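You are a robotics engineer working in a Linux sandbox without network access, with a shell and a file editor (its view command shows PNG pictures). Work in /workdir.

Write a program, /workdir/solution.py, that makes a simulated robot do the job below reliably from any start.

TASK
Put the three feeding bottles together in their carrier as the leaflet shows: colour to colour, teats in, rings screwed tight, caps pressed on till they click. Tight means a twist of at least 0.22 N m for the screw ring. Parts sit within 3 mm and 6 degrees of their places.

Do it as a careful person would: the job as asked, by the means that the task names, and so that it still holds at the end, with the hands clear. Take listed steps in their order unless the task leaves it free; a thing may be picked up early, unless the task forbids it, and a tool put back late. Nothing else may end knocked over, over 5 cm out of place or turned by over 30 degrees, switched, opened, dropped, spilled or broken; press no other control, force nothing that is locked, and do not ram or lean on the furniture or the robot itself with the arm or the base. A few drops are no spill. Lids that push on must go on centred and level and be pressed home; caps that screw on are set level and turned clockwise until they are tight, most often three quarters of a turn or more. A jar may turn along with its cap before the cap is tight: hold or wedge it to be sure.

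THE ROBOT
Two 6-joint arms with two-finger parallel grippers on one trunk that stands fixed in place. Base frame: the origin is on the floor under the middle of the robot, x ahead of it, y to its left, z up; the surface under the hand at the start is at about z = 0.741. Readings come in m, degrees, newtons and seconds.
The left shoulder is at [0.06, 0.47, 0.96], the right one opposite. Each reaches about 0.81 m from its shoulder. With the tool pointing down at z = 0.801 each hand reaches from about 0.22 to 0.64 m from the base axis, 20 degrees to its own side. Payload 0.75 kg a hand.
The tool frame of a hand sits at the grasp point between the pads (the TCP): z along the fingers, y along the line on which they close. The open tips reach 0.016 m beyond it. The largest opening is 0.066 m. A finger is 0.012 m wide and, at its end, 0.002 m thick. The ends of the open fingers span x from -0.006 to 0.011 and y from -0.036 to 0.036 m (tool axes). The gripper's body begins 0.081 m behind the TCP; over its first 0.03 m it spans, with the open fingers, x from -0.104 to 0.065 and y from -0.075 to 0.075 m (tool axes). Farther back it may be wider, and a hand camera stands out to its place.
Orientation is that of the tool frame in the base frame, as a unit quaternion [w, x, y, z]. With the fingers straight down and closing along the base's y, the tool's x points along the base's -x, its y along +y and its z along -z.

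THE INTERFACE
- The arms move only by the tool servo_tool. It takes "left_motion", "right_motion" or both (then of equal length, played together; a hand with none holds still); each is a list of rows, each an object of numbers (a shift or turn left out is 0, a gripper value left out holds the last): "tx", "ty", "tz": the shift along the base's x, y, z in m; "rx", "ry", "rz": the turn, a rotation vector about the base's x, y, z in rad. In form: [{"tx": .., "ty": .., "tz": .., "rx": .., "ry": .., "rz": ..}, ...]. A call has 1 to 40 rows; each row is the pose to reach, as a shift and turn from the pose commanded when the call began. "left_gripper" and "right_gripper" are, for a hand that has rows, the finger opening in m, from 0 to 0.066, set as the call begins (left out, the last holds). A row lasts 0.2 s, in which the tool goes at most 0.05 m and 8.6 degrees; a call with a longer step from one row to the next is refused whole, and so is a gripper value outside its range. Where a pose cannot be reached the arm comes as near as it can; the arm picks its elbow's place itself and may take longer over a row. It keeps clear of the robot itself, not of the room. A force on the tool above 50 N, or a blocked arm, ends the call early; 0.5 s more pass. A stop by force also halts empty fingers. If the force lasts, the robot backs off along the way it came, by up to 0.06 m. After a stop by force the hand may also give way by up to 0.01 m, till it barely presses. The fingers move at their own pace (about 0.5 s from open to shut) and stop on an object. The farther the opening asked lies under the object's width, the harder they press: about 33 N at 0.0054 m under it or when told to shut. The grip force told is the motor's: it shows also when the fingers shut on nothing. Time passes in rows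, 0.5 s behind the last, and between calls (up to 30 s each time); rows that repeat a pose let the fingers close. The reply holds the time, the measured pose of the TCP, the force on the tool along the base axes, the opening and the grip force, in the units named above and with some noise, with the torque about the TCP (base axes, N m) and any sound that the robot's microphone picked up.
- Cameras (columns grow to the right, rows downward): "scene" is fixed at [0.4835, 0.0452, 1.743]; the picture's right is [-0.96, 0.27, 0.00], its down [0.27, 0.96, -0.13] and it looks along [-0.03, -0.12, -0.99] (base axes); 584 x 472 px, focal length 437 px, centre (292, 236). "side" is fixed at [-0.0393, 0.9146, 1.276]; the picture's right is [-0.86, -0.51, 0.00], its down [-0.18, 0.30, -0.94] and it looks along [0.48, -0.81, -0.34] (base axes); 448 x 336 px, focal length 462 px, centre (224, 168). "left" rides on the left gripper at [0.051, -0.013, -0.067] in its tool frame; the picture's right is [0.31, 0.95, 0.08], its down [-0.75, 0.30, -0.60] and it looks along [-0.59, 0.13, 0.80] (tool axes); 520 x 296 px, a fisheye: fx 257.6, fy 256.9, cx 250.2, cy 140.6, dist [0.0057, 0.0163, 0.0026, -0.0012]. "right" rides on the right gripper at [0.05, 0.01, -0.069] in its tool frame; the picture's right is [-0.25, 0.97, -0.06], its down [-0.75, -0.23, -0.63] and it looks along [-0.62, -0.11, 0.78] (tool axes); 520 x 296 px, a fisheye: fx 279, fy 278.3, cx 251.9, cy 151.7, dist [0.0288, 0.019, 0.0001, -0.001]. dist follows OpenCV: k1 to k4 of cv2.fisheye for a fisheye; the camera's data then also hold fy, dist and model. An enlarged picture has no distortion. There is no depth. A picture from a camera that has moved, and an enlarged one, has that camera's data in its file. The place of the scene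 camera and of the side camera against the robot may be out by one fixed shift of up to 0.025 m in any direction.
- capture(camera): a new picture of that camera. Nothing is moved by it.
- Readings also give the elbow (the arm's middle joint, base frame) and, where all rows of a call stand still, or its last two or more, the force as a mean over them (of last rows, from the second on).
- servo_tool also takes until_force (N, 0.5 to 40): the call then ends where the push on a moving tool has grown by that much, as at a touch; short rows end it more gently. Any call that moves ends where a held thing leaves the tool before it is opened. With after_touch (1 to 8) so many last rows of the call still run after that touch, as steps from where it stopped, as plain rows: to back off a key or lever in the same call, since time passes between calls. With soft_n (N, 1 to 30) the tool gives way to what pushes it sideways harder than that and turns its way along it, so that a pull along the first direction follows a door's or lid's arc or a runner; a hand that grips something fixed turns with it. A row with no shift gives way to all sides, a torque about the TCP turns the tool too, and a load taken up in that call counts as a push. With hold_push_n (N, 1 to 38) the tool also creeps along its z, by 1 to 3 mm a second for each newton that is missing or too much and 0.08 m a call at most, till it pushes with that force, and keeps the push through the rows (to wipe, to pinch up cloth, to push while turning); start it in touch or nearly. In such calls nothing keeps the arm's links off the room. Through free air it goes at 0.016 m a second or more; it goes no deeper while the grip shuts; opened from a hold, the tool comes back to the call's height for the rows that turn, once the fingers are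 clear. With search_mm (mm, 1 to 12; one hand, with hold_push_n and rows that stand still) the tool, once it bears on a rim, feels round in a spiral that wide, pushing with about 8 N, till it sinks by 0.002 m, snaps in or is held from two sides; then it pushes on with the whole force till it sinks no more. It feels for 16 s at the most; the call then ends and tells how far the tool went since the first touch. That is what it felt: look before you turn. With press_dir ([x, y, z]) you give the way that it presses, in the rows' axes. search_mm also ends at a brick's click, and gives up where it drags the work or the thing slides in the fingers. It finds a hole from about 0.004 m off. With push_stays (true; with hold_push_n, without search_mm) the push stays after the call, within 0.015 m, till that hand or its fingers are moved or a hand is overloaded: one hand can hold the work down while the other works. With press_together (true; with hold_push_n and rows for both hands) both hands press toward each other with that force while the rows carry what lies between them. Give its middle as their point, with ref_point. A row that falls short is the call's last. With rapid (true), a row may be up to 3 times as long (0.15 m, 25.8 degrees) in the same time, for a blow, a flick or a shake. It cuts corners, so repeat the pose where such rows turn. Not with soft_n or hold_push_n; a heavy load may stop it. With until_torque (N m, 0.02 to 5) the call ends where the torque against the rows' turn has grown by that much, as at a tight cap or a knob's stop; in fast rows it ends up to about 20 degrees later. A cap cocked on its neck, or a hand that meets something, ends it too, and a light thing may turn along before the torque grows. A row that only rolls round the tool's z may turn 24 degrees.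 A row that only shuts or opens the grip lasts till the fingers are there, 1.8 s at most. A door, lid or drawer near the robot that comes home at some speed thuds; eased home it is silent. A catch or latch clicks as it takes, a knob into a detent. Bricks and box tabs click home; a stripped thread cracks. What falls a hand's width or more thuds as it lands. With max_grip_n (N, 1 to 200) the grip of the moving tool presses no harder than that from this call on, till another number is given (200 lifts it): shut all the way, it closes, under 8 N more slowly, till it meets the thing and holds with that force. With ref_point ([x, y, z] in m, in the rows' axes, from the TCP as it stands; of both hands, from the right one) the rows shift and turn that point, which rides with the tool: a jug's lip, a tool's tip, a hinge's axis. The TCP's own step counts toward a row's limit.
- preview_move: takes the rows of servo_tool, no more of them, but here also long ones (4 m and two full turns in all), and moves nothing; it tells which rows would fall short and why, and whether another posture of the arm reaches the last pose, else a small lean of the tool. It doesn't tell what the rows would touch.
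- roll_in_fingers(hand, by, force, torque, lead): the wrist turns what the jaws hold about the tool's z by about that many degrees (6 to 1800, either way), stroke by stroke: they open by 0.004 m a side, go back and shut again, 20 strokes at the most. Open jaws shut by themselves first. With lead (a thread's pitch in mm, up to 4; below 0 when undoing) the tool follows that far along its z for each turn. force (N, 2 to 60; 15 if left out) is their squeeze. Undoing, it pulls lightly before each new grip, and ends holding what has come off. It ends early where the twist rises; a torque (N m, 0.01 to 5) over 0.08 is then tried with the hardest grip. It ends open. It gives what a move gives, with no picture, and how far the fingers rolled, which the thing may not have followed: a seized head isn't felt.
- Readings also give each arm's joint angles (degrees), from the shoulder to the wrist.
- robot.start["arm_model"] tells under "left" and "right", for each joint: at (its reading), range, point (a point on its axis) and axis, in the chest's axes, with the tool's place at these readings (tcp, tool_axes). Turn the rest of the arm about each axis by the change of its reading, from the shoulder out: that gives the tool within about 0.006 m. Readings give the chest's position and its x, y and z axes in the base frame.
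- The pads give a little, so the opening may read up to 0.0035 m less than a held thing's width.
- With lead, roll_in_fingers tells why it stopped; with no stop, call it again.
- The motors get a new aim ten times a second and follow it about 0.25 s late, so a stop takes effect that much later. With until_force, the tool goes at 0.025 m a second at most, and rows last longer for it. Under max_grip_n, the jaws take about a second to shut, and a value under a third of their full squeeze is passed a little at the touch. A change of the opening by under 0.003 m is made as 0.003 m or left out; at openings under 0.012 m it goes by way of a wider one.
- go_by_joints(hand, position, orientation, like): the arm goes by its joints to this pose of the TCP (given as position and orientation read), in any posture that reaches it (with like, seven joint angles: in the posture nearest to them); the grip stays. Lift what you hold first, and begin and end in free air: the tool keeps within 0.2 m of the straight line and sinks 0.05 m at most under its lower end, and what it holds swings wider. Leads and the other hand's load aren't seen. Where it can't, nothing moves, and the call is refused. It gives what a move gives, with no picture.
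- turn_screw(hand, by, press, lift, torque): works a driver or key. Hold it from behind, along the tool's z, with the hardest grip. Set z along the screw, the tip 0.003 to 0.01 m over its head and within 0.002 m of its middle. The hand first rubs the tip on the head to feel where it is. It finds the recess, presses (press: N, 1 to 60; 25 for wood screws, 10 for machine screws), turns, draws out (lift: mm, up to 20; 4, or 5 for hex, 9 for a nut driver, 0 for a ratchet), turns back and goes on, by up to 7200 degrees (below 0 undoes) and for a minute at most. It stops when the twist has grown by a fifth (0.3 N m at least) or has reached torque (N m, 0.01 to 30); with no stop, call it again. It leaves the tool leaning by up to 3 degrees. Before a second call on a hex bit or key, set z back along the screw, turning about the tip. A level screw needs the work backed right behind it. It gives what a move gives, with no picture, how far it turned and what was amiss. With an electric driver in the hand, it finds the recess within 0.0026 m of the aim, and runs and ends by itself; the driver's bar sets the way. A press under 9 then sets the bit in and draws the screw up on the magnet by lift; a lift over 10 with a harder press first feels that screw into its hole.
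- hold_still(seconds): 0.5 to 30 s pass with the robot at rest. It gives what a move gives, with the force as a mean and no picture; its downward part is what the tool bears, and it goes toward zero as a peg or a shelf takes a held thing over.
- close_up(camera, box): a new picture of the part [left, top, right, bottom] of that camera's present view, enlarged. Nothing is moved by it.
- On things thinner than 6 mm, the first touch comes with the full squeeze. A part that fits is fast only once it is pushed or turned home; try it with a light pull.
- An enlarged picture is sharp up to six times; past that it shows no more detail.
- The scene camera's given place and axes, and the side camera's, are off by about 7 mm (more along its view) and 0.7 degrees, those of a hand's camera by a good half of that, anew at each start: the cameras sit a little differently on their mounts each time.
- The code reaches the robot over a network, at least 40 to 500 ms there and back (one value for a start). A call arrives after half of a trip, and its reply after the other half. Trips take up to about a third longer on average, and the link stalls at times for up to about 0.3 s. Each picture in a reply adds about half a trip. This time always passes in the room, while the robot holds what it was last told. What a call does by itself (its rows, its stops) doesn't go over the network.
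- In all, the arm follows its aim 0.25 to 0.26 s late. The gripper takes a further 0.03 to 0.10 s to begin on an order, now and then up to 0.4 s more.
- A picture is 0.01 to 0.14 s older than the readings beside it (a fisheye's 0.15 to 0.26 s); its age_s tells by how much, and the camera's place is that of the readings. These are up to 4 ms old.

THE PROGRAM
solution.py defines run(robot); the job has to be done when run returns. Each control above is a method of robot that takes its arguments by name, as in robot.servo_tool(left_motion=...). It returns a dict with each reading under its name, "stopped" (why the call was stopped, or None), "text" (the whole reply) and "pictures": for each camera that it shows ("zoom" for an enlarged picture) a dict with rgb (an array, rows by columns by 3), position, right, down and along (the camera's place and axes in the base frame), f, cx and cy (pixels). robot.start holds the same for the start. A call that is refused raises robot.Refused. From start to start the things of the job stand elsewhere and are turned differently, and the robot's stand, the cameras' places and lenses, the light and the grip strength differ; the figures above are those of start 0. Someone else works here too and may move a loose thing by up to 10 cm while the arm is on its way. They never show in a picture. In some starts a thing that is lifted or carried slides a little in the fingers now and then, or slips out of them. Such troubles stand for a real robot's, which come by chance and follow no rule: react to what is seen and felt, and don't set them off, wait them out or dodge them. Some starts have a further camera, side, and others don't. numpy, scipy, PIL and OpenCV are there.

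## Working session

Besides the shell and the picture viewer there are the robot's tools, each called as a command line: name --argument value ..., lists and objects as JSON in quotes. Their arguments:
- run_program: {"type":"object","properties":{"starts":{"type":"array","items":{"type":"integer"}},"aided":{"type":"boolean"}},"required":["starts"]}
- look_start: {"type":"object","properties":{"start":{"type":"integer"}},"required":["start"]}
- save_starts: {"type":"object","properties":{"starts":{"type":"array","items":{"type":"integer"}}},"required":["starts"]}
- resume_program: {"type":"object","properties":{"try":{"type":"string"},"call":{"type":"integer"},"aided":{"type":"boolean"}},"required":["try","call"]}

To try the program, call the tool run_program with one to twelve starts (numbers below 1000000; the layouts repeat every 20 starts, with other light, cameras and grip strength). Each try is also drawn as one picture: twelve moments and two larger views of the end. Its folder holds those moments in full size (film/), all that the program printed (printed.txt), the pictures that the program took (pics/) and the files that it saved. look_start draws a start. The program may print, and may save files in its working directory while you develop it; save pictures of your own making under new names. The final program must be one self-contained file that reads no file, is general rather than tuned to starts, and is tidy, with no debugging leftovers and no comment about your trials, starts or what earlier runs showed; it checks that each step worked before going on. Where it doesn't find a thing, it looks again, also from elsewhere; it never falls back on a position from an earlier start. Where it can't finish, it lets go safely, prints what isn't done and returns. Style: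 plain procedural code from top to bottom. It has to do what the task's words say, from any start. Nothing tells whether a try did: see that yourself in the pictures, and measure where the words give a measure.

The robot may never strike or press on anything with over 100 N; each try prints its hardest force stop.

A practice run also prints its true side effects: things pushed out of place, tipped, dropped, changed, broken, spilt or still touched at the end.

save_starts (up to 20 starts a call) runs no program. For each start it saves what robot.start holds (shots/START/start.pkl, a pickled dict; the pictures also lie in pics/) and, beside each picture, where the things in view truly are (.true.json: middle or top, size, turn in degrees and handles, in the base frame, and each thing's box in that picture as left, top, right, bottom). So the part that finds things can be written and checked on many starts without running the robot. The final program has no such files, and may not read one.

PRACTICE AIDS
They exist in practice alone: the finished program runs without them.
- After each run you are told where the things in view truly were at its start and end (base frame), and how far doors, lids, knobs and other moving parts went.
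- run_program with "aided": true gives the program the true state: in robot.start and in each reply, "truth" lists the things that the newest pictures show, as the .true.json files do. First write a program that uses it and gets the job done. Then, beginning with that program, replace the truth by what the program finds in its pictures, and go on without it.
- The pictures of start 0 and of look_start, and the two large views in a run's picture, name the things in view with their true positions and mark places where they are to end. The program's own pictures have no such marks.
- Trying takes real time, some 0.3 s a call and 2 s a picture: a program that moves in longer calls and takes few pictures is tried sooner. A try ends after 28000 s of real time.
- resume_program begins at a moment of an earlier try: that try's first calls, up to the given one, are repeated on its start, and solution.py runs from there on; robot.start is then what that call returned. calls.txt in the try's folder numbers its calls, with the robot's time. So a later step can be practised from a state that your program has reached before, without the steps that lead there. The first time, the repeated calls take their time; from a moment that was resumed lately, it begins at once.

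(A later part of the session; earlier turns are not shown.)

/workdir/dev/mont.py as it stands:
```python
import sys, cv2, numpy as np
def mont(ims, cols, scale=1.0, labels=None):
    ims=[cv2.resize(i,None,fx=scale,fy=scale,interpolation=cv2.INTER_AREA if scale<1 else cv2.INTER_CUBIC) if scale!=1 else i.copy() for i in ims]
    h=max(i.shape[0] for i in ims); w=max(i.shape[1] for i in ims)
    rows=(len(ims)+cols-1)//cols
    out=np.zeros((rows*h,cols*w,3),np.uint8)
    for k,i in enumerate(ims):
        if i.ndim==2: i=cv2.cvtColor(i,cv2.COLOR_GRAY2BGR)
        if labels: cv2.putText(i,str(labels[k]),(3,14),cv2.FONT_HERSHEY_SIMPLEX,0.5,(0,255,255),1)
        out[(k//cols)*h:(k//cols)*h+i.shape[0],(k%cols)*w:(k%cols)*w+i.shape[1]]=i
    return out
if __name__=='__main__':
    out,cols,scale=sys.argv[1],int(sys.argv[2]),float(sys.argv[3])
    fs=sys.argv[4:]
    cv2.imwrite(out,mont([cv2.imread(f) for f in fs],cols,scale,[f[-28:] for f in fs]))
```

```bash
cd /workdir; cat src/p2_shapes.py src/p3_fit.py
```

```text
# ---------------------------------------------------------------- shapes

COLOURS = ("pink", "blue", "green")
LIGHT = X
TINTS = {"pink": np.array([0, 1.0, -0.09]), "blue": np.array([0, -0.14, -0.99]),
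         "green": np.array([0, -0.74, 0.67]), "yellow": np.array([0, 0.14, 0.99]), "white": np.zeros(3)}
POCKET_PITCH = 78.1


def loop(height, half, corner=None, stretch=0.0):
    """Points round a level circle, or round a square (stretched along x) with round corners; given in mm."""
    corner = half if corner is None else corner
    outward = turn(Z, np.arange(3.75, 360, 7.5) * DEG)[:, :3, 0]
    return (np.sign(outward) * [half - corner + stretch, half - corner, 0] + corner * outward + height * Z) * MM


def make_shape(profile, contrast, marks=(), stretch=0.0, cut_off=False):
    """A body from its loops, bottom to top. A contrast tells how much lighter and how much more of its own
    colour the inside of an edge is; a mark is a further loop that shows, with its contrast and any other tint."""
    here = np.array([loop(*row, stretch=stretch) for row in profile])
    there = np.roll(here, -1, 1)
    walls = np.cross(there[1:] - here[:-1], here[1:] - there[:-1])
    lid = np.broadcast_to(Z, here[:1].shape)
    faces = np.concatenate([-lid, walls, walls[-1:] if cut_off else lid])
    starts, ends, lefts, rights = (np.concatenate(pair).reshape(-1, 3) for pair in (
        (here, here[:-1]), (there, here[1:]), (faces[1:], np.roll(walls, 1, 1)), (faces[:-1], walls)))
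    heights, halves, corners = np.array([(row[0], row[1], row[-1]) for row in profile]).T * MM
    dense = np.linspace(starts, ends, 30).reshape(-1, 3)
    skin = dense[np.unique(np.round(dense / (6 * MM)), axis=0, return_index=True)[1]]
    return Record(heights=heights, halves=halves, corners=corners, stretch=stretch * MM, height=heights[-1],
                  radius=norm(starts[:, :2], axis=1).max(), angular=(corners < halves).any(),
                  skin=skin, starts=starts, ends=ends, lefts=lefts, rights=rights, contrast=contrast, marks=marks)


SHAPES = {
    "carrier": make_shape(
        [(0, 42.3, 14.6), (34.7, 42.3, 14.6), (36, 41, 13.3)], (0.5, 0), stretch=77.4,
        marks=[(loop(36, half, 0.565 * half) + (place - 1) * POCKET_PITCH * MM * X, (0, 0), sign * TINTS[colour])
               for place, colour in enumerate(COLOURS) for half, sign in ((33.8, 1.8), (28.7, -1.8))]),
    "bottle": make_shape(
        [(0, 23.4, 12.5), (3, 26, 14), (70.6, 26, 14), (76, 24.7, 15), (81, 21.9, 19), (84, 20), (97, 20)], (0.5, 0.5),
        marks=[(loop(97, 20), (1, 0), 0), (loop(97, 16.9), (-1, 0), 0),
               (loop(30, 26, 14), (0, 1.5), 0), (loop(40, 26, 14), (0, -1.5), 0)]),
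    "teat": make_shape(
        [(0, 14.2), (6.6, 15.2), (6.7, 19.9), (8.6, 19.9), (8.7, 15.9), (13, 15.9), (19, 14.3), (24, 10.6), (27, 5.7),
         (34, 5.7), (37, 6), (40.5, 4.5), (42, 2)], (0.5, 0.8)),
    "ring": make_shape(
        [(0, 25.6), (14, 25.6), (15, 24.4), (15.1, 21.8), (20, 21.8), (21, 20.5)], (0.1, 1),
        marks=[(loop(21, 16.2), (-1, 0), 0)]),
    "cap": make_shape(
        [(0, 24.7), (19, 24.4), (24, 23), (30.5, 20.4), (35, 14.1), (37.3, 7), (38, 2)], (0.5, 0.5)),
    "finger": make_shape([(0, 1, 0.2), (97, 17.6, 0.2)], (-1, 0), stretch=2),
    "fingertip": make_shape([(0, 1, 0.05), (35, 7, 0.05)], (-1, 0), stretch=2, cut_off=True),
}


def make_thing(kind, colour, pose):
    return Record(identity=object(), kind=kind, colour=colour, shape=SHAPES[kind], pose=pose)


def point_of(job, thing, height):
    """The point of a thing's axis at this height of its shape."""
    return thing.pose[:3, 3] + job.size * height * thing.pose[:3, 2]


def middle_of(job, thing):
    return point_of(job, thing, thing.shape.height / 2)


def distance_to_thing(job, thing, points):
    """About how far points are outside a thing; below zero inside it."""
    shape = thing.shape
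    x, y, z = np.moveaxis(apply(inv(thing.pose), points), -1, 0) / job.size
    corner = np.interp(z, shape.heights, shape.corners)
    flat = np.interp(z, shape.heights, shape.halves) - corner
    sideways = np.hypot(np.maximum(abs(x) - flat - shape.stretch, 0), np.maximum(abs(y) - flat, 0)) - corner
    return job.size * np.maximum(sideways, np.maximum(-z, z - shape.height))


def fingers(job, tool, gap, kind="finger"):
    """A hand's two fingers as things; their poses skew the shape into a finger's wedge."""
    wedges = [[[1.615, 0, -0.076, 3.4 * MM], [0, -1, 0.2685 * side, (gap / 2 + MM) * side],
               [0, 0, -1, 15.6 * MM], [0, 0, 0, 1]] for side in (1, -1)]
    return [make_thing(kind, "white", tool @ wedge / [job.size, job.size, job.size, 1]) for wedge in wedges]


# ---------------------------------------------------------------- pictures

def make_view(job, picture, arm=None):
    rgb = picture["rgb"].astype(np.float32) / 255
    view = Record(
        rgb=rgb, lab=cv2.cvtColor(rgb, cv2.COLOR_RGB2Lab), extent=np.array(rgb.shape[1::-1]),
        focus=np.array([picture["f"], picture.get("fy", picture["f"])]),
        centre=np.array([picture["cx"], picture["cy"]]) - 0.5, bend=picture.get("dist"),
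        told=told_camera_pose(picture), arm=arm, slack=np.zeros(6), sightings=[])
    if arm:
        view.joints, view.gap = joints_now(job, arm), gap_now(job, arm)
    view.pose = camera_pose(job, view)
    return view


def camera_in_tool(arm):
    return twist(arm.errors[9:]) @ arm.mount


def camera_pose(job, view):
    if view.arm:
        return true_pose(view.arm, view.joints) @ camera_in_tool(view.arm) @ twist(view.slack)
    return shift(ROUGH_BASE + job.scene_errors[:3] + view.told[:3, 3]) @ turn(job.scene_errors[3:]) \
        @ shift(-view.told[:3, 3]) @ view.told


def hand_view(job, arm):
    return make_view(job, job.robot.capture(camera=arm.side)["pictures"][arm.side], arm)


def pixels(view, points, pose=np.eye(4)):
    """Where points, moved by the pose or by each of several poses, lie in the picture."""
    local = apply(inv(view.pose) @ pose, points)
    if view.bend is None:
        gain = 1 / local[..., 2]
    else:
        aside = np.hypot(local[..., 0], local[..., 1]) + 1e-12
        angle = np.arctan2(aside, local[..., 2])
        gain = angle * np.polyval([*view.bend[::-1], 1], np.minimum(angle ** 2, 2.5)) / aside
    return view.centre + view.focus * gain[..., None] * local[..., :2]


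def in_picture(view, spots):
    return ((spots > 3) & (spots < view.extent - 4)).all(-1)


def sample(image, spots):
    """An image's values at rows of pixel positions."""
    return cv2.remap(image, spots.astype(np.float32), None, cv2.INTER_LINEAR, borderMode=cv2.BORDER_REPLICATE)


def unblocked(job, points, rays, things):
    """Which of the rays from the points pass all the things."""
    free = np.ones(len(points), bool)
    for thing in things:
        reach = job.size * np.hypot(thing.shape.radius, thing.shape.height / 2) + 2 * MM
        towards = middle_of(job, thing) - points
        along = dot(towards, rays)
        near = free & (along + reach > 2 * MM) & (dot(towards, towards) - along ** 2 < reach ** 2)
        if near.any():
            way = np.geomspace(np.maximum(along[near] - reach, 1.5 * MM), along[near] + reach, 24)
            distances = distance_to_thing(job, thing, points[near] + way[..., None] * rays[near])
            free[near] = distances.min(0) > (1 * MM if thing.kind == "finger" else -0.7 * MM)
    return free


def outline(job, view, thing, things, count=100):
    """Evenly spread points of the edges that a thing shows, with the direction to their inside in the picture."""
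    shape = thing.shape
    towards = (inv(thing.pose) @ view.pose)[:3, 3] / job.size - shape.starts
    left, right = (towards * shape.lefts).sum(1) > 0, (towards * shape.rights).sum(1) > 0
    pieces = [(shape.starts[left > right], shape.ends[left > right], shape.contrast, 0),
              (shape.ends[right > left], shape.starts[right > left], shape.contrast, 0)]
    pieces += [(points, np.roll(points, -1, 0), contrast, tint) for points, contrast, tint in shape.marks]
    starts, ends, contrasts = np.concatenate([
        np.broadcast_arrays(first, second, light * LIGHT + own * TINTS[thing.colour] + tint)
        for first, second, (light, own), tint in pieces], 1)
    spans = pixels(view, job.size * ends, thing.pose) - pixels(view, job.size * starts, thing.pose)
    lengths = norm(spans, axis=1) + 1e-9
    places = np.interp((np.arange(count) + 0.5) / count, np.r_[0, np.cumsum(lengths)] / lengths.sum(),
                       np.arange(len(lengths) + 1))
    edge = places.astype(int)
    points = starts[edge] + (places - edge)[:, None] * (ends - starts)[edge]
    marked = edge >= (left != right).sum()
    placed = apply(thing.pose, job.size * points)
    rays = (view.pose[:3, 3] - placed) / norm(view.pose[:3, 3] - placed, axis=1, keepdims=True)
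    distinct = marked | unblocked(job, placed, -rays, [thing])
    seen = distinct & in_picture(view, pixels(view, placed))
    seen[seen] = unblocked(job, placed[seen], rays[seen], things)
    inward = spans[:, ::-1] * [1, -1] / lengths[:, None]
    return Record(thing=thing, points=points[seen], inward=inward[edge[seen]], contrasts=contrasts[edge[seen]],
                  marked=marked[seen], share=seen.sum() / max(distinct.sum(), 1), spacing=lengths.sum() / count)


# ---------------------------------------------------------------- fitting shapes to pictures

def edge_strength(steps, contrasts):
    """How much colour steps across an edge look like the contrast expected there."""
    return np.maximum(dot(steps, contrasts.astype(np.float32)) + 0.55 * np.sqrt(dot(steps, steps)), 0)


def slopes_of(view, width):
    """The picture's colour steps to the right and downward, blurred to this width."""
    blurred = cv2.GaussianBlur(view.lab, (0, 0), width)
    return [cv2.Sobel(blurred, -1, *order, scale=0.3 * width) for order in ((1, 0), (0, 1))]


def likeness(job, view, line, poses, slopes):
    """For each pose, the sum over an outline's points of how clear an edge (0 to 1) runs along there."""
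    spots = pixels(view, job.size * line.points, poses)
    rightward, downward = (sample(slope, spots) for slope in slopes)
    right, down = line.inward.T[..., None].astype(np.float32)
    across, along = rightward * right + downward * down, rightward * down - downward * right
    strength = edge_strength(across, line.contrasts)
    clarity = strength / (strength + 12) * dot(across, across) / (dot(across, across) + 4 * dot(along, along) + 1e-6)
    return np.where(in_picture(view, spots), clarity, 0.2).sum(-1)


def find_edges(job, view, line, reach):
    """Notes the picture's edge next to each point of an outline, how clear it is, and how many points lie on one."""
    spots = pixels(view, job.size * line.points, line.thing.pose)
    offsets = np.arange(-reach - 1.5, reach + 1.6, 0.5)
    across = spots[:, None] + offsets[:, None] * line.inward[:, None]
    along = line.inward[:, None, ::-1] * [1, -1]
    colours = np.array([sample(view.lab, across + aside * along) for aside in (-1.5, 0, 1.5)])
    steps = (colours[:, :, 4:] + colours[:, :, 3:-1] - colours[:, :, 1:-3] - colours[:, :, :-4]).mean(0) / 3
    strength = edge_strength(steps, line.contrasts[:, None])
    before, here, after, offsets = strength[:, :-2], strength[:, 1:-1], strength[:, 2:], offsets[3:-3]
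    askew = norm(colours[2] - colours[0], axis=-1)[:, 3:-3] / 3 / (norm(steps, axis=-1)[:, 1:-1] + 1e-6)
    peaks = np.where((here > before) & (here >= after), here, 0)
    aligned = 1 / (1 + (np.minimum(askew, 9) / 0.4) ** 4)
    exact = offsets + (peaks > 0) * (before - after) / np.minimum(before + after - 2 * here, -1e-6) / 4
    best = np.arange(len(spots)), (peaks * aligned * np.exp(-(offsets / (0.7 * reach)) ** 2)).argmax(1)
    line.found = spots + exact[best][:, None] * line.inward
    line.clarity = aligned[best] * peaks[best] ** 2 / (peaks[best] ** 2 + 6)
    hits = line.clarity * np.exp(-(exact[best] / (2.5 * edge_doubt(view, line))) ** 2)
    line.support = np.prod([hits[part].mean() ** part.mean() for part in (line.marked, ~line.marked) if part.any()])


def edge_doubt(view, line):
    """By how many pixels a true edge may lie off the shape's outline."""
    return 0.45 + 0.25 * MM * view.focus[0] / norm(line.thing.pose[:3, 3] - view.pose[:3, 3])


def edge_flow(job, view, line, frame):
    """How far an outline's points move inward in the picture for each shift and turn of the thing in a frame."""
    nudged = frame @ twist(1e-5 * np.eye(7, 6)) @ inv(frame) @ line.thing.pose
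    spots = pixels(view, job.size * line.points, nudged)
    return ((spots[:6] - spots[6]) * line.inward).sum(-1).T / 1e-5


def edge_misses(job, view, line, leeway):
    """How far inward the found edges lie from an outline, and what weight each deserves."""
    misses = ((line.found - pixels(view, job.size * line.points, line.thing.pose)) * line.inward).sum(1)
    doubt = edge_doubt(view, line)
    weights = line.clarity / (1 + (misses / (leeway * doubt)) ** 2) ** 2
    return misses, weights * min(line.spacing, 5) / 25 / doubt ** 2


def outlines(job, view, things, count):
    hiding = things + [other for other in job.things if other not in things]
    if view.arm and things[0].kind != "fingertip":
        hiding += fingers(job, view.pose @ inv(camera_in_tool(view.arm)), view.gap)
    lines = [outline(job, view, thing, hiding, count * (1 + len(thing.shape.marks) // 3)) for thing in things]
    return [line for line in lines if line.share > 0.12]


def fit(job, view, things, frame, spread):
    """Moves the things together onto their edges in the picture and returns their outlines there.
    The spread's columns are the likely shifts and turns in the frame."""
    starts = [inv(frame) @ thing.pose for thing in things]

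    def put(amount):
        for thing, start in zip(things, starts):
            thing.pose = frame @ twist(spread @ amount) @ start

    lines = outlines(job, view, things, max(16, 48 // len(things)))
    if not lines:
        return []
    flow = np.vstack([edge_flow(job, view, line, frame) for line in lines]) @ spread
    stiffness = flow.T @ flow / len(flow)
    span, best = 1.5 * np.sqrt(np.trace(stiffness)), np.zeros((1, 6))
    while span > 2:
        scatter = np.linalg.cholesky(inv(np.eye(6) / 1.5 + stiffness / span ** 2))
        count = int(np.clip(40 * span, 200, 2000))
        tries = np.vstack([best, job.chance.choice(best, count) + job.chance.normal(size=(count, 6)) @ scatter.T])
        slopes = slopes_of(view, np.clip(span / 5, 1.2, 6))
        motions = frame @ twist(tries @ spread.T) @ inv(frame)
        scores = sum(likeness(job, view, line, motions @ line.thing.pose, slopes) for line in lines)
        best = tries[np.argsort(0.002 * (tries ** 2).sum(1) - scores / len(flow))[:8]]
        span = min(span / 2, 12)
    amount = best[0]
    put(amount)
    for reach in (5, 3):
        lines = outlines(job, view, things, 80)
        for line in lines:
            find_edges(job, view, line, reach)
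            line.flow = edge_flow(job, view, line, frame @ twist(spread @ amount)) @ spread
        for leeway in (1.5 * reach, reach, 0.7 * reach):
            matrix, pull = np.eye(6), -amount
            for line in lines:
                misses, weights = edge_misses(job, view, line, leeway)
                matrix += line.flow.T * weights @ line.flow
                pull += line.flow.T * weights @ misses
            amount = amount + np.linalg.solve(matrix, pull)
            put(amount)
    for line in lines:
        find_edges(job, view, line, 3)
    return lines


def fit_thing(job, view, thing, doubts):
    """Fits one thing, given the doubts of its pose (mm and degrees, in the table's axes); returns its support."""
    lines = fit(job, view, [thing], shift(middle_of(job, thing)), np.diag(doubts * np.repeat([MM, DEG], 3)))
    return lines[0].support * min(1, lines[0].share / 0.3) if lines else 0.0
```

```bash
cd /workdir; cat src/p4_survey.py src/p5_calib.py
```

```text
# ---------------------------------------------------------------- the table as the scene camera sees it

CELL = 5 * MM
CELLS = np.stack(np.meshgrid(np.arange(0, 1, CELL), np.arange(-1, 1, CELL), [0], indexing="ij"), -1)[:, :, 0]
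TRAY_FLOOR = 4 * MM
SURE_SUPPORT = 0.5
PLAIN = {"teat": "yellow", "carrier": "white"}
STANDING = {"carrier": turn(Z, np.arange(0, 360, 8) * DEG), "bottle": turn(Z, np.arange(0, 90, 30) * DEG),
            "teat": [np.eye(4)], "ring": [np.eye(4)], "cap": [np.eye(4)]}


def smoothed(mask, operation, diameter):
    disc = cv2.getStructuringElement(cv2.MORPH_ELLIPSE, (round(diameter / CELL) | 1,) * 2)
    return cv2.morphologyEx(mask.astype(np.uint8), operation, disc) > 0


def at_cells(layer, points):
    rows, columns, _ = np.moveaxis(np.round((points - CELLS[0, 0]) / CELL).astype(int), -1, 0)
    return layer[rows.clip(0, layer.shape[0] - 1), columns.clip(0, layer.shape[1] - 1)]


def large_patches(mask, area):
    _, labels = cv2.connectedComponents(mask.astype(np.uint8))
    return mask & (np.bincount(labels.ravel())[labels] * CELL ** 2 > area)


def map_table(view):
    """Which cells of the table's plane show bare table, a tray, the leaflet, or the edge of something."""
    spots = pixels(view, CELLS)
    rgb = sample(cv2.GaussianBlur(view.rgb, (0, 0), 1), spots) * in_picture(view, spots)[..., None] + 0.02
    rgb /= np.median(rgb[rgb.min(-1) >= np.percentile(rgb.min(-1), 98)], axis=0)
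    coolness = np.log(rgb[..., 1] * rgb[..., 2] / rgb[..., 0] ** 2) * (rgb.max(-1) > 0.2)
    bare = smoothed(coolness > 0.35 * np.median(coolness[coolness > 0.2]), cv2.MORPH_OPEN, 0.01)
    bare = large_patches(bare, 0.01)
    corners = cv2.convexHull(cv2.findNonZero(large_patches(bare, 0.04).astype(np.uint8)))
    top = smoothed(cv2.fillConvexPoly(np.zeros(bare.shape, np.uint8), corners, 1), cv2.MORPH_DILATE, 0.12)
    brown = large_patches(smoothed(top & (coolness < -0.4) & (rgb.min(-1) < 0.6), cv2.MORPH_OPEN, 0.01), 0.002)
    trays = np.zeros(bare.shape, np.uint8)
    for border in cv2.findContours(smoothed(brown, cv2.MORPH_CLOSE, 0.07).astype(np.uint8),
                                   cv2.RETR_EXTERNAL, cv2.CHAIN_APPROX_SIMPLE)[0]:
        cv2.fillConvexPoly(trays, np.round(cv2.boxPoints(cv2.minAreaRect(border))).astype(np.int32), 1)
    trays = trays > 0
    beyond = smoothed(~bare & ~trays, cv2.MORPH_OPEN, 0.13)
    edges = cv2.morphologyEx(rgb, cv2.MORPH_GRADIENT, np.ones((3, 3))).max(-1) > 0.1
    busy = smoothed(smoothed(edges & top, cv2.MORPH_CLOSE, 0.04), cv2.MORPH_OPEN, 0.04)
    busy = smoothed(busy, cv2.MORPH_DILATE, 0.03) & smoothed(~beyond, cv2.MORPH_DILATE, 0.12)
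    return Record(bare=bare, trays=trays, busy=busy,
                  leaflet=large_patches(smoothed(beyond & (rgb.min(-1) > 0.55), cv2.MORPH_OPEN, 0.01), 0.01))


def floor_at(job, point):
    return TRAY_FLOOR * at_cells(job.table.trays, point)


def scene_views(job):
    """The scene camera's whole view, and three enlarged ones that share the table's busy cells among them."""
    whole = make_view(job, job.robot.capture(camera="scene")["pictures"]["scene"])
    job.table = map_table(whole)
    busy = CELLS[job.table.busy]
    views = []
    for cells in np.array_split(busy[np.argsort(busy @ np.linalg.eigh(np.cov(busy.T))[1][:, -1])], 3):
        spots = pixels(whole, cells, shift(0.05 * np.array([X, -X, Y, -Y]))).reshape(-1, 2)
        half = whole.extent * min((np.ptp(spots, axis=0) / whole.extent).max(), 1) / 2
        middle = np.clip((spots.min(0) + spots.max(0)) / 2, half, whole.extent - half)
        box = [int(side) for side in np.r_[middle - half, middle + half]]
        views.append(make_view(job, job.robot.close_up(camera="scene", box=box)["pictures"]["zoom"]))
        views[-1].cells = cells
    return whole, views


def likely_poses(job, view, thing, attitudes):
    """Scores a thing's outline, in each attitude, over the view's cells; gives the best pose of each patch."""
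    eye = view.pose[:3, 3]
    slopes = slopes_of(view, np.clip(thing.shape.radius / 15, 2 * MM, 3.5 * MM) * view.focus[0] / eye[2])
    patches = np.floor(view.cells / max(0.045, thing.shape.radius)) @ [1, 1000, 0]
    probe = make_thing(thing.kind, PLAIN.get(thing.kind, "white"), None)
    for patch, attitude in product(np.unique(patches), attitudes):
        probe.pose = raised(attitude, -job.size * apply(attitude, thing.shape.skin)[:, 2].min())
        middle = middle_of(job, probe)
        cells = view.cells[patches == patch]
        places = cells + (eye - cells) * middle[2] / eye[2] - middle
        poses = shift(places + np.outer(floor_at(job, places + middle), Z)) @ probe.pose
        probe.pose = poses[len(poses) // 2]
        line = outline(job, view, probe, [probe], 32 + 8 * len(thing.shape.marks))
        if line.share > 0.4:
            scores = likeness(job, view, line, poses, slopes) / len(line.points)
            yield Record(score=scores.max(), pose=poses[scores.argmax()], view=view)


def overlaps(job, thing, others):
    return sum(distance_to_thing(job, other, middle_of(job, thing)[None])[0] < 8 * MM for other in others)


def colour_match(job, view, thing, colour):
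    """How much of this colour a thing shows."""
    points = job.size * thing.shape.skin * [0.85, 0.85, 1]
    return np.median(sample(view.lab, pixels(view, points, thing.pose)[None])[0], axis=0) @ TINTS[colour]


def try_guess(job, guess, probe, size_doubt):
    """Fits a guess. It may slide along the line of sight, which tells how much larger than thought the thing is."""
    eye = guess.view.pose[:3, 3]
    spread = np.diag([3 * MM, 3 * MM, 0, 0, 0, 10 * DEG])
    spread[:3, 2] = size_doubt * (eye - guess.pose[:3, 3])
    lines = fit(job, guess.view, [probe], shift(middle_of(job, probe)), spread)
    probe.view, probe.support = guess.view, sum(line.support * min(1, line.share / 0.6) for line in lines)
    probe.larger = (eye[2] - guess.pose[2, 3]) / (eye[2] - probe.pose[2, 3])
    probe.pose = shift((probe.larger - 1) * (probe.pose[:3, 3] - eye)) @ probe.pose


def search(job, views, wanted, attitudes, size_doubt=0.012):
    """Looks all over the views for things of one kind, and adds those found to the job's things."""
    kind = wanted[0].kind
    guesses = [guess for view in views for guess in likely_poses(job, view, wanted[0], attitudes)]
    tried, found = [], []
    for guess in sorted(guesses, key=lambda guess: -guess.score):
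        probe = make_thing(kind, PLAIN.get(kind, "white"), guess.pose)
        certain = [other for other in tried if other.support > SURE_SUPPORT + 0.2]
        if len(certain) == len(wanted) or len(tried) == 45:
            break
        if not overlaps(job, probe, job.things + certain) and overlaps(job, probe, tried) < 3:
            try_guess(job, guess, probe, size_doubt)
            tried.append(probe)
    for probe in sorted(tried, key=lambda probe: -probe.support):
        probe.ok = not overlaps(job, probe, found)  #D
        if len(found) < len(wanted) and probe.support > SURE_SUPPORT and not overlaps(job, probe, found):
            found.append(probe)
    print('  ', kind, ' '.join('%.2f#%d' % (p.support, tried.index(p)) for p in found), 'next %.2f' % max([p.support for p in tried if p.ok and not any(p is f for f in found)] + [0]), end='')  #D
    order = max(permutations(wanted, len(found)), key=lambda order: sum(
        colour_match(job, probe.view, probe, thing.colour) for probe, thing in zip(found, order)))
    for probe, thing in zip(found, order):
        thing.pose = probe.pose
        job.things.append(thing)
    return found


def best_view(job, views, thing):
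    return max(views, key=lambda view: (in_picture(view, pixels(view, job.size * thing.shape.skin, thing.pose)).mean(),
                                        view.focus[0]))


def pocket_pose(job, carrier, colour):
    return carrier.pose @ shift((COLOURS.index(colour) - 1) * job.size * POCKET_PITCH * MM * X)


# ---------------------------------------------------------------- calibration

ARM_DOUBTS = np.r_[np.array([1, 1, 1, 2.5, 2.5, 2.5]) * DEG, np.array([6, 6, 10]) * MM,
                   np.repeat([0.3 * MM, 0.25 * DEG], 3)]
SCENE_DOUBTS = np.repeat([15 * MM, 0.6 * DEG], 3)
SLACK_DOUBTS = np.repeat([0.4 * MM, 0.12 * DEG], 3)


def camera_flow(job, view, frame):
    """How a view's camera shifts and turns, in a frame, with each of the job's errors and with its own slack."""
    columns = []
    for errors in (job.errors, view.slack):
        for index in range(len(errors)):
            errors[index] += 1e-5
            columns.append(inv(frame) @ camera_pose(job, view) @ inv(view.pose) @ frame)
            errors[index] -= 1e-5
    return untwist(np.array(columns)).T / 1e-5


def note_sightings(job, view, reach):
    lines = outlines(job, view, job.things, 60)
    for line in lines:
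        find_edges(job, view, line, reach)
    view.sightings = [line for line in lines if line.support > 0.3 and line.share > 0.25]


def adjust(job, views):
    """Least squares over all views for the errors of arms and cameras, the things' places and their size."""
    first_thing = len(job.errors) + 6 * len(views)
    doubts = np.r_[ARM_DOUBTS, ARM_DOUBTS, SCENE_DOUBTS, np.tile(SLACK_DOUBTS, len(views)),
                   np.full(3 * len(job.things) + 1, 0.1)]
    for leeway in (12, 6, 3, 2):
        values = np.concatenate([job.errors, *(view.slack for view in views), np.zeros(3 * len(job.things) + 1)])
        matrix, pull = np.diag(doubts ** -2), -values / doubts ** 2
        for number, view in enumerate(views):
            for line in view.sightings:
                links = np.zeros((7, len(doubts)))
                links[:6, np.r_[:len(job.errors), len(job.errors) + 6 * number + np.arange(6)]] = -view.flow
                column = first_thing + 3 * job.things.index(line.thing)
                links[:2, column:column + 2] = np.eye(2)
                links[:6, column + 2] = np.r_[np.cross(line.thing.pose[:3, 3], Z), Z] * line.thing.shape.angular
                links[6, -1] = 1
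                spots = pixels(view, np.multiply.outer([job.size + 1e-5, job.size], line.points), line.thing.pose)
                flow = np.c_[edge_flow(job, view, line, np.eye(4)), dot(spots[0] - spots[1], line.inward) / 1e-5]
                misses, weights = edge_misses(job, view, line, leeway)
                matrix += links.T @ (flow.T * weights @ flow) @ links
                pull += links.T @ (flow.T * weights @ misses)
        job.covariance = inv(matrix)
        change, slacks, places, (growth,) = np.split(job.covariance @ pull, [len(job.errors), first_thing, -1])
        job.errors += change
        job.size += growth
        for view, slack in zip(views, slacks.reshape(-1, 6)):
            view.slack += slack
            view.pose = camera_pose(job, view)
        for thing, (x, y, angle) in zip(job.things, places.reshape(-1, 3)):
            thing.pose = shift([x, y, 0]) @ thing.pose @ turn(Z, angle)


def mount_camera(job, view):
    """Corrects where a hand's camera sits by where it shows the fingertips; tells whether it found them."""
    tips = fingers(job, view.pose @ inv(view.arm.mount), view.gap, "fingertip")
    expected = tips[0].pose
    lines = fit(job, view, tips, view.pose, np.diag([3 * MM, 3 * MM, 6 * MM, 0.3 * DEG, 0.3 * DEG, 0.3 * DEG]))
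    print('<%.2f>' % min(line.support for line in lines), end='')  #D
    found = sum(line.support > 0.75 for line in lines) == 2
    if found:
        view.arm.mount = view.arm.mount @ inv(view.pose) @ expected @ inv(tips[0].pose) @ view.pose
    return found


def register(job, view):
    """Lines a hand's view up with all the things, within what is still in doubt; tells whether that worked."""
    frame = view.pose = camera_pose(job, view)
    count = len(job.errors)
    flow = (camera_flow(job, view, frame) - camera_flow(job, job.views[0], frame))[:, :count]
    spread = np.linalg.cholesky(flow @ job.covariance[:count, :count] @ flow.T + np.diag(3 * SLACK_DOUBTS) ** 2)
    places = [thing.pose for thing in job.things]
    lines = fit(job, view, job.things, frame, spread)
    view.slack = untwist(inv(frame) @ places[0] @ inv(job.things[0].pose) @ frame)
    for thing, pose in zip(job.things, places):
        thing.pose = pose
    view.pose = camera_pose(job, view)
    view.flow = camera_flow(job, view, np.eye(4))
    note_sightings(job, view, 4)
    print('[%d/%d %.0f]' % (len(view.sightings), sum(line.share > 0.25 for line in lines), norm(view.slack[:3] + np.cross(view.slack[3:], .2 * Z)) * 1000), end='')  #D
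    return len(view.sightings) >= max(3, 0.6 * sum(line.share > 0.25 for line in lines))
```

```bash
cd /workdir; cat dev/c1.py dev/t6.py dev/h.py dev/log.py dev/ed.py
```

```text
def park_pose(arm,az=55):
    a=-np.sign(arm.shoulder[1])*az*DEG
    return shift(arm.shoulder)@turn(Z,a)@shift([0.17,0,0.03])@turn(Y,np.pi)
WISH=[(0,0,0,0,.22),(1,0,0,-100,.22),(1,-15,20,-30,.22),(0,30,0,0,.22),(0,15,-20,40,.24),(1,0,0,110,.22),(1,30,20,-20,.28),(0,0,-20,-60,.3)]
def run(robot):
    job=Record(robot=robot,reading=robot.start)
    arms=[make_arm(robot.start,s) for s in('left','right')]
    for arm in arms: move(job,arm,[raised(tool_now(job,arm),0.02),park_pose(arm)])
    r=robot.capture(camera='scene'); pic=r['pictures']['scene']; T=r['truth']; G={x['name']:np.array(x['centre']) for x in T}
    for n,ks in(('bottle drying tray',('feeding bottle','bottle teat')),('ring drying tray',('screw ring','teat cap'))):
        G[n]=np.mean([x['centre'] for x in T if x['name'] in ks],0); G[n][2]=G['bottle carrier'][2]
    for n in('bottle carrier','bottle drying tray','ring drying tray'):
        c=apply(inv(told_camera_pose(pic)),G[n][None])[0]; u=c[:2]/c[2]*pic['f']+[pic['cx'],pic['cy']]; w=np.array([0.22,0.22*472/584])/c[2]*pic['f']
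        u=np.clip(u,w,[584,472]-w)
        robot.close_up(camera='scene',box=[int(x) for x in np.r_[u-w,u+w]])
    for arm in arms:
        tray=min((G['bottle drying tray'],G['ring drying tray']),key=lambda p:norm(p-arm.shoulder))
        if norm(tray-arm.shoulder)>0.75: continue
        if norm((tray-arm.shoulder)[:2])<0.35: tray=G['bottle drying tray']
        for k,out,side,yaw,dist in WISH:
            aim=[tray*.7+G['bottle carrier']*.3,G['bottle carrier']*.6+tray*.4][k]
            az=bearing(aim-arm.shoulder)
            R=turn(Z,az)@turn(X,side*DEG)@turn(Y,np.pi-out*DEG)@turn(Z,yaw*DEG)
            for d in np.arange(dist,0.6,0.01):
                P=shift(aim)@R@shift(-apply(arm.mount,np.array([[0,-0.25*d,d]]))[0])
                if P[2,3]>aim[2]+0.15: break
            while not strain(arm,P)<0.7: P=shift(-0.01*turn(Z,bearing(P[:3,3]-arm.shoulder))[:3,0])@P
            move(job,arm,[P]); print(arm.side,P[:3,3].round(3),(joints_for(arm,P)/DEG).round(),(steps_from(P,tool_now(job,arm))*np.repeat([1000,57.3],3)).round(1))
            robot.capture(camera=arm.side)
        move(job,arm,[park_pose(arm)])
    robot.capture(camera='scene')
    print('\n'*40)
from h import *
for s in [int(a) for a in sys.argv[1:]] or STARTS:
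    L=load('017_start%d'%s); job,whole,views=pickle.load(open('/tmp/sv%d.pkl'%s,'rb')); link(job); t=time.time()
    for x in job.things: x.shape=SHAPES[x.kind]
    job.views=views
    for v in views: v.flow=camera_flow(job,v,np.eye(4)); note_sightings(job,v,3)
    adjust(job,views)
    for i,cam,pic,r in shots(L):
        if cam in('left','right'):
            job.reading=r; v=make_view(job,pic,job.arms[cam=='right'])
            if not hasattr(v.arm,'ok'): v.arm.ok=mount_camera(job,v)
            if register(job,v): views.append(v); adjust(job,views)
            else: print('X',end='')
    for reach in(3,2):
        for v in views: note_sightings(job,v,reach)
        adjust(job,views)
    T=[x for x in L[next(shots(L))[0]][2]['truth'] if x['name'] in KIND]
    A=np.array([middle_of(job,t)[:2] for t in job.things]); B=np.array([min((x['centre'][:2] for x in T if KIND[x['name']]==t.kind),key=lambda c:norm(c-a)) for t,a in zip(job.things,A)])
    a,b=[(P-P.mean(0))@[1,1j] for P in(A,B)]; k=np.vdot(b,a)/np.vdot(b,b)
    print('\n',s,'size %.4f true %.3f layout scale %.4f res %.1f'%(job.size,T[0]['size'][0]/.24,abs(k),abs(a-k*b).max()*1000),'slack',np.array([v.slack/SLACK_DOUBTS for v in views[3:]]).std(0),'%.1fs'%(time.time()-t))
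    U=np.repeat([1/DEG,1000,1/DEG],[6,6,3])
    print('     ',*[(arm.errors*U).round(1)[9:] for arm in job.arms],[t.kind for t,e in zip(job.things,abs(a-k*b)) if e>.001])
    pickle.dump(job,open('/tmp/cal%d.pkl'%s,'wb'))
print((np.sqrt(np.diag(job.covariance))[15:30]*U))
import sys,pickle,glob,time,os
sys.path.insert(0,'/workdir/dev')
from mont import mont
_src=''.join(open(f).read() for f in sorted(glob.glob('/workdir/src/p*.py'))); open('/tmp/all.py','w').write(_src)
exec(compile(_src,'/tmp/all.py','exec'))
np.set_printoptions(precision=2,suppress=True,linewidth=220)
KIND={'bottle carrier':'carrier','feeding bottle':'bottle','bottle teat':'teat','screw ring':'ring','teat cap':'cap'}
def load(name): return pickle.load(open(glob.glob('/workdir/runs/'+name)[0]+'/log.pkl','rb'))
def shots(L):
    """(index, camera, picture, last reading)"""
    last=L[0][2]
    for i,(n,kw,r) in enumerate(L):
        if n in('capture','close_up'):
            (cam,pic),=r['pictures'].items(); yield i,cam,pic,last
        elif 'left_position' in r: last=r
def dots(view,sets,k=2,im=None):
    if im is None: im=cv2.resize((view.rgb[...,::-1]*255).astype(np.uint8),None,fx=k,fy=k,interpolation=cv2.INTER_CUBIC)
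    for P,col in sets:
        for p in P:
            if abs(p).max()<3000: cv2.circle(im,tuple(int(x) for x in np.round(((p+.5)*k-.5)*16)),18,col,-1,cv2.LINE_AA,4)
    return im
def fake_job(L):
    S=list(shots(L)); z=iter([s for s in S if s[1]=='zoom'])
    robot=Record(capture=lambda camera:{'pictures':{'scene':S[0][2]}},close_up=lambda camera,box:{'pictures':{'zoom':next(z)[2]}})
    job=Record(size=1.0,errors=np.zeros(36),scene_errors=np.zeros(6),robot=robot,things=[],chance=np.random.default_rng(0),reading=L[0][2],arms=[make_arm(L[0][2],h) for h in('left','right')])
    link(job); return job
def link(job): job.arms[0].errors,job.arms[1].errors,job.scene_errors=np.split(job.errors,[15,30])
def fake_survey(job):
    whole,views=scene_views(job); busy=CELLS[job.table.busy]
    d=np.array([norm((pixels(v,busy)-v.extent/2)/v.extent,axis=1) for v in views]).argmin(0)
    for k,v in enumerate(views): v.cells=busy[d==k]
    for k in('ring','carrier','teat','bottle','cap'):
        f=search(job,views,[make_thing(k,c,None) for c in dict(teat=['yellow']*3,carrier=['white']).get(k,COLOURS)],STANDING[k],dict(ring=.05,carrier=.02).get(k,.012))
        if k in('ring','carrier'): job.size*=np.mean([p.larger for p in f])
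    return whole,views
BGR=dict(pink=(255,0,255),blue=(255,0,0),green=(0,160,0),yellow=(0,0,255),white=(0,0,0))
def overlay(job,v,k=1.5,things=None): return dots(v,[(pixels(v,job.size*l.points,l.thing.pose),BGR[l.thing.colour]) for l in outlines(job,v,things or job.things,50)],k)
STARTS=(100,101,102,103,104,105,106,107,108,109,110,16)


import pickle as _pickle, time as _time, builtins as _b
_out=open('out.txt','w')
_say=print
def print(*a,**k): _say(*a,**k,file=_out,flush=True)
_run=run
def run(robot):
    LOG=[('start',{},robot.start)]
    def wrap(name):
        def f(**kw):
            r=getattr(robot,name)(**kw); LOG.append((name,kw,r))
            if r.get('stopped') or r.get('heard'): print('      [%d] stopped: %s; heard: %s'%(len(LOG)-1,(r.get('stopped') or '')[:150],r.get('heard')))
            return r
        return f
    proxy=Record(start=robot.start,Refused=robot.Refused,LOG=LOG,**{n:wrap(n) for n in('servo_tool','capture','close_up','hold_still','preview_move','go_by_joints')})
    try: _run(proxy)
    finally:
        _pickle.dump(LOG,open('log.pkl','wb')); _say('cpu %.0f s'%_time.process_time())
def ed(f,*pairs):
    import glob
    f=glob.glob('/workdir/src/'+f+'*')[0] if '/' not in f else f
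    s=open(f).read()
    for a,b in zip(pairs[::2],pairs[1::2]):
        assert s.count(a)==1,(s.count(a),a)
        s=s.replace(a,b)
    open(f,'w').write(s)
def fn(name,new):
    """replace a top-level function, wherever it is"""
    import glob,re
    for f in glob.glob('/workdir/src/p*.py'):
        s=open(f).read(); m=re.search(r'^def %s\(.*?(?=\n\n\n|\Z)'%name,s,re.S|re.M)
        if m:
            rest=s[m.end():]
            if new.strip(): s=s[:m.start()]+new.strip('\n')+(rest or '\n')
            else: s=s[:m.start()].rstrip('\n')+(rest or '\n') if not s[:m.start()].rstrip('\n').split('\n')[-1].startswith('# ---') else s[:m.start()]+rest.lstrip('\n')
            open(f,'w').write(s); return
    raise KeyError(name)
```

View /workdir/start0/pics/000_scene.png

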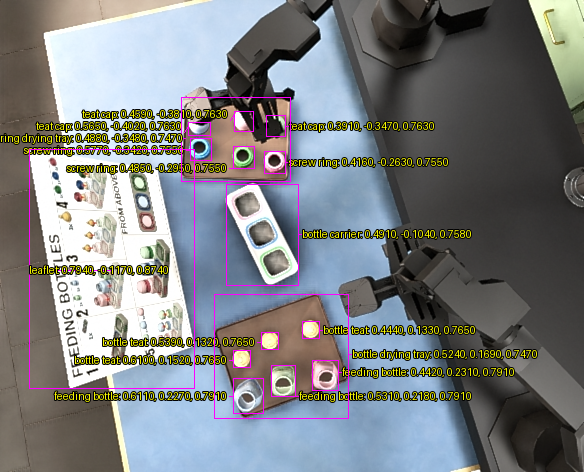

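```bash
cd /workdir; ls runs | tail -40 | tr '\n' ' '; ls runs/017_start100 runs/017_start100/pics; cat dev/xlib.py; cat dev/e5.py dev/e6.py dev/e7.py dev/e8.py; ls /tmp/*.pkl | tr '\n' ' '
```

```text
002_start0 003_start0 005_start0 006_start0 007_start0 007_start1 007_start2 008_start1 009_start1 010_start0 011_start0 012_start0 013_start0 014_start0 015_start0 016_start100 016_start101 016_start102 016_start16 017_start100 017_start101 017_start102 017_start103 017_start104 017_start105 017_start106 017_start107 017_start108 017_start109 017_start110 017_start16 runs/017_start100:
calls.txt
film
film.png
log.pkl
out.txt
pics
printed.txt
solution.py

runs/017_start100/pics:
000_left.json
000_left.png
000_right.json
000_right.png
000_scene.json
000_scene.png
000_side.json
000_side.png
004_scene.json
004_scene.png
005_zoom.json
005_zoom.png
006_zoom.json
006_zoom.png
007_zoom.json
007_zoom.png
010_left.json
010_left.png
013_left.json
013_left.png
016_left.json
016_left.png
018_left.json
018_left.png
021_left.json
021_left.png
024_left.json
024_left.png
027_left.json
027_left.png
030_left.json
030_left.png
034_right.json
034_right.png
037_right.json
037_right.png
040_right.json
040_right.png
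043_right.json
043_right.png
045_right.json
045_right.png
048_right.json
048_right.png
051_right.json
051_right.png
054_right.json
054_right.png
056_scene.json
056_scene.png
import numpy as np, pickle, time, cv2
from scipy.spatial.transform import Rotation as Rot
np.set_printoptions(precision=4,suppress=True,linewidth=200)
DOWN=np.diag([-1.,1,-1])
LOG=[]; S={}
def init(robot):
    S['robot']=robot; S['r']=robot.start; S['truth']=robot.start.get('truth'); LOG.append(('start',{},robot.start))
def call(name,**kw):
    r=getattr(S['robot'],name)(**kw)
    if 'left_position' in r: S['r']=r
    if r.get('truth'): S['truth']=r['truth']
    LOG.append((name,kw,r))
    if r.get('stopped'): print('   stopped:',r['stopped'])
    extra=[l for l in r['text'].split('\n') if not any(l.startswith(p) for p in('t:','left_','right_','chest','taken','left joints','right joints')) and 'times; it' not in l]
    if extra: print('   >>',extra)
    return r
def save(): pickle.dump(LOG,open('log.pkl','wb'))
def pos(h): return np.array(S['r'][h+'_position'])
def ori(h):
    w,x,y,z=S['r'][h+'_orientation']; return Rot.from_quat([x,y,z,w]).as_matrix()
def force(h): return np.array(S['r'].get(h+'_mean force',S['r'][h+'_wrist_force']))
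def pose(yaw=0,tilt=0,roll=0):
    return Rot.from_euler('ZYX',[yaw,-tilt,roll],degrees=True).as_matrix()@DOWN
def row(d,w=(0,0,0)): return dict(zip(('tx','ty','tz','rx','ry','rz'),map(float,list(d)+list(w))))
def rel(h,d,w=(0,0,0),step=0.03,grip=None,hold=0,**kw):
    d=np.array(d,float); w=np.array(w,float)
    n=int(max(1,np.ceil(np.linalg.norm(d)/step),np.ceil(np.degrees(np.linalg.norm(w))/8)))
    rows=[row(d*k/n,w*k/n) for k in range(1,n+1)]+[row(d,w)]*hold
    kw[h+'_motion']=rows
    if grip is not None: kw[h+'_gripper']=grip
    return call('servo_tool',**kw)
def move(h,p,R=None,**kw):
    w=Rot.from_matrix(R@ori(h).T).as_rotvec() if R is not None else np.zeros(3)
    return rel(h,np.array(p)-pos(h),w,**kw)
def show(h,tag=''):
    r=S['r']; print(len(LOG)-1,tag,'t',r['t'],pos(h),np.degrees(Rot.from_matrix(ori(h)@DOWN.T).as_rotvec()).round(1),'F',force(h),'T',r[h+'_torque'],'gap',r[h+'_finger_gap'],r[h+'_grip_force'])
def things(name): return [x for x in S['truth'] if x['name']==name]
def near(name,p): return min(things(name),key=lambda x:np.linalg.norm(np.array(x['centre'][:len(p)])-p))
def tell(name,p):
    x=near(name,p); print('      TRUE',name,x['centre'],'yaw',x['yaw'],'tilt',x['tilt'],x['foot_top_z']); return x
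def run(robot):
    init(robot)
    try: main(robot)
    finally: save()
def frame(R=np.eye(3),p=(0,0,0)):
    T=np.eye(4); T[:3,:3]=R; T[:3,3]=p; return T
def F(m,q): p,R,_=fk(m,q); return frame(R,p)
np.set_printoptions(precision=2,suppress=True,linewidth=220,floatmode='fixed',sign=' ')
def main(robot):
    h='right'; m=model(robot.start,h); q0=qread(m,S['r'],h); qc=q0.copy(); out=[]
    seq=[(2,0)]*2+[(2,0.003)]*3+[(2,0.12)]*22+[(2,-0.12)]*20+[(0,0.04)]*20+[(0,-0.04)]*14
    for j,d in seq:
        A=F(m,qc); qc[j]+=np.radians(d); C=F(m,qc)
        r=call('servo_tool',right_motion=[row(C[:3,3]-A[:3,3],Rot.from_matrix(C[:3,:3]@A[:3,:3].T).as_rotvec())])
        r=call('hold_still',seconds=1)
        q=qread(m,r,h); p,Rm,J,A,P=fk(m,q,True)
        tau=-(np.cross(A,p-0.2*Rm[:,2]-P)@force(h)+A@np.array(r[h+'_torque']))
        out.append('%d %5.2f %s %s %s'%(j,np.degrees(qc-q0)[j],np.degrees(q-q0),tau,np.array(r['right_joint angles'])[J6].tolist()))
    open('out.txt','w').write('\n'.join(out))
s=0.229/0.24
def gp(p,yaw,tilt,g=(0.002,0,0.009)): return at(p,yaw,tilt)@frame(p=-np.array(g))
def down(h,T,zs=(0.04,0.015,0),**kw):
    for z in zs: go(h,up(T,z),step=0.007,**kw)
def tru(name,p):
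    x=tell(name,p); return np.array(x['centre']),x['yaw']
def main(robot):
    h='left'; b=np.array([0.336,-0.115,0.795]); top=0.8415
    T=gp([b[0],b[1],top+0.035*s],-60,25)
    go(h,up(T,0.04),step=0.02); down(h,T,(0.02,0.01)); c,_=tru('bottle teat',b[:2])
    d=(b-c)[:2]+(tool(h)[:2,3]-T[:2,3]); T=up(T,0,*(d*1.25))
    down(h,T,(0.003,)); tru('bottle teat',b[:2]); snap(h)
    go(h,up(T,-0.005),step=0.003); tru('bottle teat',b[:2])
    jaw(h,0.03); go(h,up(tool(h),0.05),step=0.015); tru('bottle teat',b[:2]); b,_=tru('feeding bottle',b[:2]); zoom(T[:3,3]-[0,0,.03])
    go(h,at([0.22,0.3,1.0]))
    print('RING'); h='right'
    T=gp([0.416,-0.263,0.745+0.009],-20,0,(0,0,0.009))
    go(h,up(T,0.1),grip=0.066); down(h,T)
    jaw(h,0.0); tru('screw ring',T[:2,3])
    T2=gp([b[0],b[1],top+0.009],100,0,(0,0,0.009))
    go(h,up(T,0.16),up(T2,0.06),step=0.03); T=T2
    down(h,T,(0.03,0.012,0.005)); snap(h); tru('screw ring',b[:2]); zoom(T[:3,3])
    rel(h,[0,0,0],hold=8,hold_push_n=6); state(h,'push'); tru('screw ring',b[:2])
    snap(h); zoom(T[:3,3]); tru('bottle teat',b[:2]); tru('feeding bottle',b[:2]); tru('bottle carrier',b[:2])
def short(b):
    print('      ',[(n[-5:],x['centre'],x['yaw'],x['tilt']) for n in('screw ring','feeding bottle','bottle carrier') for x in[near(n,b)]])
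def main(robot):
    h='right'; b=np.array([0.336,-0.115])
    jaw(h,0.062); T=tool(h); c=near('screw ring',b)['centre']
    go(h,at([c[0],c[1],c[2]+0.008],-10),at([c[0],c[1],c[2]+0.014],100)); go(h,at([c[0],c[1],c[2]+0.007],100)); jaw(h,0); short(b)
    for a in [30]*3+[8]*14:
        r=rel(h,[0,0,0],[0,0,-np.radians(a)],hold=2,hold_push_n=15); state(h,'turn'); short(b)
        if r['stopped'] or abs(r['right_torque'][2])>0.5: break
    call('hold_still',seconds=1); state(h,'hold');  call('hold_still',seconds=1); state(h,'hold'); print(S['r']['text'][:500])
    jaw(h,0.062); short(b); go(h,up(tool(h),0.06),step=0.015); zoom(T[:3,3]); short(b)
    print('\n'*30+' '*2000)
s=0.229/0.24
def gp(p,yaw,tilt,g=(0.002,0,0.009)): return at(p,yaw,tilt)@frame(p=-np.array(g))
def down(h,T,zs=(0.04,0.015,0),**kw):
    for z in zs: go(h,up(T,z),step=0.007,**kw)
def short(b):
    print('      ',[(n[-5:],x['centre'],x['tilt'],x['foot_top_z']) for n in('teat cap','screw ring','feeding bottle') for x in[near(n,b)]])
def main(robot):
    h='right'; b=np.array([0.337,-0.115])
    T=gp([0.459,-0.381,0.745+0.012],-20,0,(0,0,0.009))
    go(h,up(tool(h),0.02),up(T,0.14),grip=0.066); down(h,T,(0.05,0.02,0)); snap(h)
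    jaw(h,0.0); short(T[:2,3])
    T2=gp([b[0],b[1],0.853+0.012],60,0,(0,0,0.009))
    go(h,up(T,0.16),up(T2,0.06),step=0.03); T=T2; snap(h)
    down(h,T,(0.03,0.012,0.004)); snap(h); short(b); zoom(T[:3,3])
    for f in(4,8,12,16,20,25,30):
        r=rel(h,[0,0,0],hold=6,hold_push_n=f); state(h,'push %d'%f); short(b)
        if f==4: zoom(T[:3,3])
        if 'click' in r['text']: print({k:v for k,v in r.items() if not k.startswith(('left','right','truth','text','chest'))}); break
    snap(h); zoom(T[:3,3])
    rel(h,[0,0,0],hold=6,hold_push_n=1); state(h,'ease'); short(b)
    for k in range(3): rel(h,[0,0,0.01],step=0.003,hold=2); state(h,'pull'); short(b)
    print('\n'*30+' '*2000)
/tmp/cal100.pkl /tmp/cal101.pkl /tmp/cal102.pkl /tmp/cal103.pkl /tmp/cal104.pkl /tmp/cal105.pkl /tmp/cal106.pkl /tmp/cal107.pkl /tmp/cal108.pkl /tmp/cal109.pkl /tmp/cal110.pkl /tmp/cal16.pkl /tmp/sv100.pkl /tmp/sv101.pkl /tmp/sv102.pkl /tmp/sv103.pkl /tmp/sv104.pkl /tmp/sv105.pkl /tmp/sv106.pkl /tmp/sv107.pkl /tmp/sv108.pkl /tmp/sv109.pkl /tmp/sv110.pkl /tmp/sv16.pkl /tmp/x101.pkl /tmp/x103.pkl /tmp/x104.pkl /tmp/x109.pkl /tmp/x110.pkl 
```

```bash
cd /workdir; mkdir -p v; ls runs/01[0-5]_start0/pics/*.png | grep -v "/000_" | tr '\n' ' '; python3 dev/mont.py v/a.png 3 1 $(ls runs/01[0-5]_start0/pics/*.png | grep -v "/000_" | grep -E "left|right" | tail -12)
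```

```text
runs/011_start0/pics/059_left.png runs/011_start0/pics/065_zoom.png runs/011_start0/pics/080_right.png runs/011_start0/pics/081_zoom.png runs/011_start0/pics/084_right.png runs/011_start0/pics/085_zoom.png runs/013_start0/pics/091_zoom.png runs/014_start0/pics/146_zoom.png runs/015_start0/pics/153_right.png runs/015_start0/pics/157_right.png runs/015_start0/pics/161_right.png runs/015_start0/pics/162_zoom.png runs/015_start0/pics/164_zoom.png runs/015_start0/pics/172_right.png runs/015_start0/pics/173_zoom.png 
```

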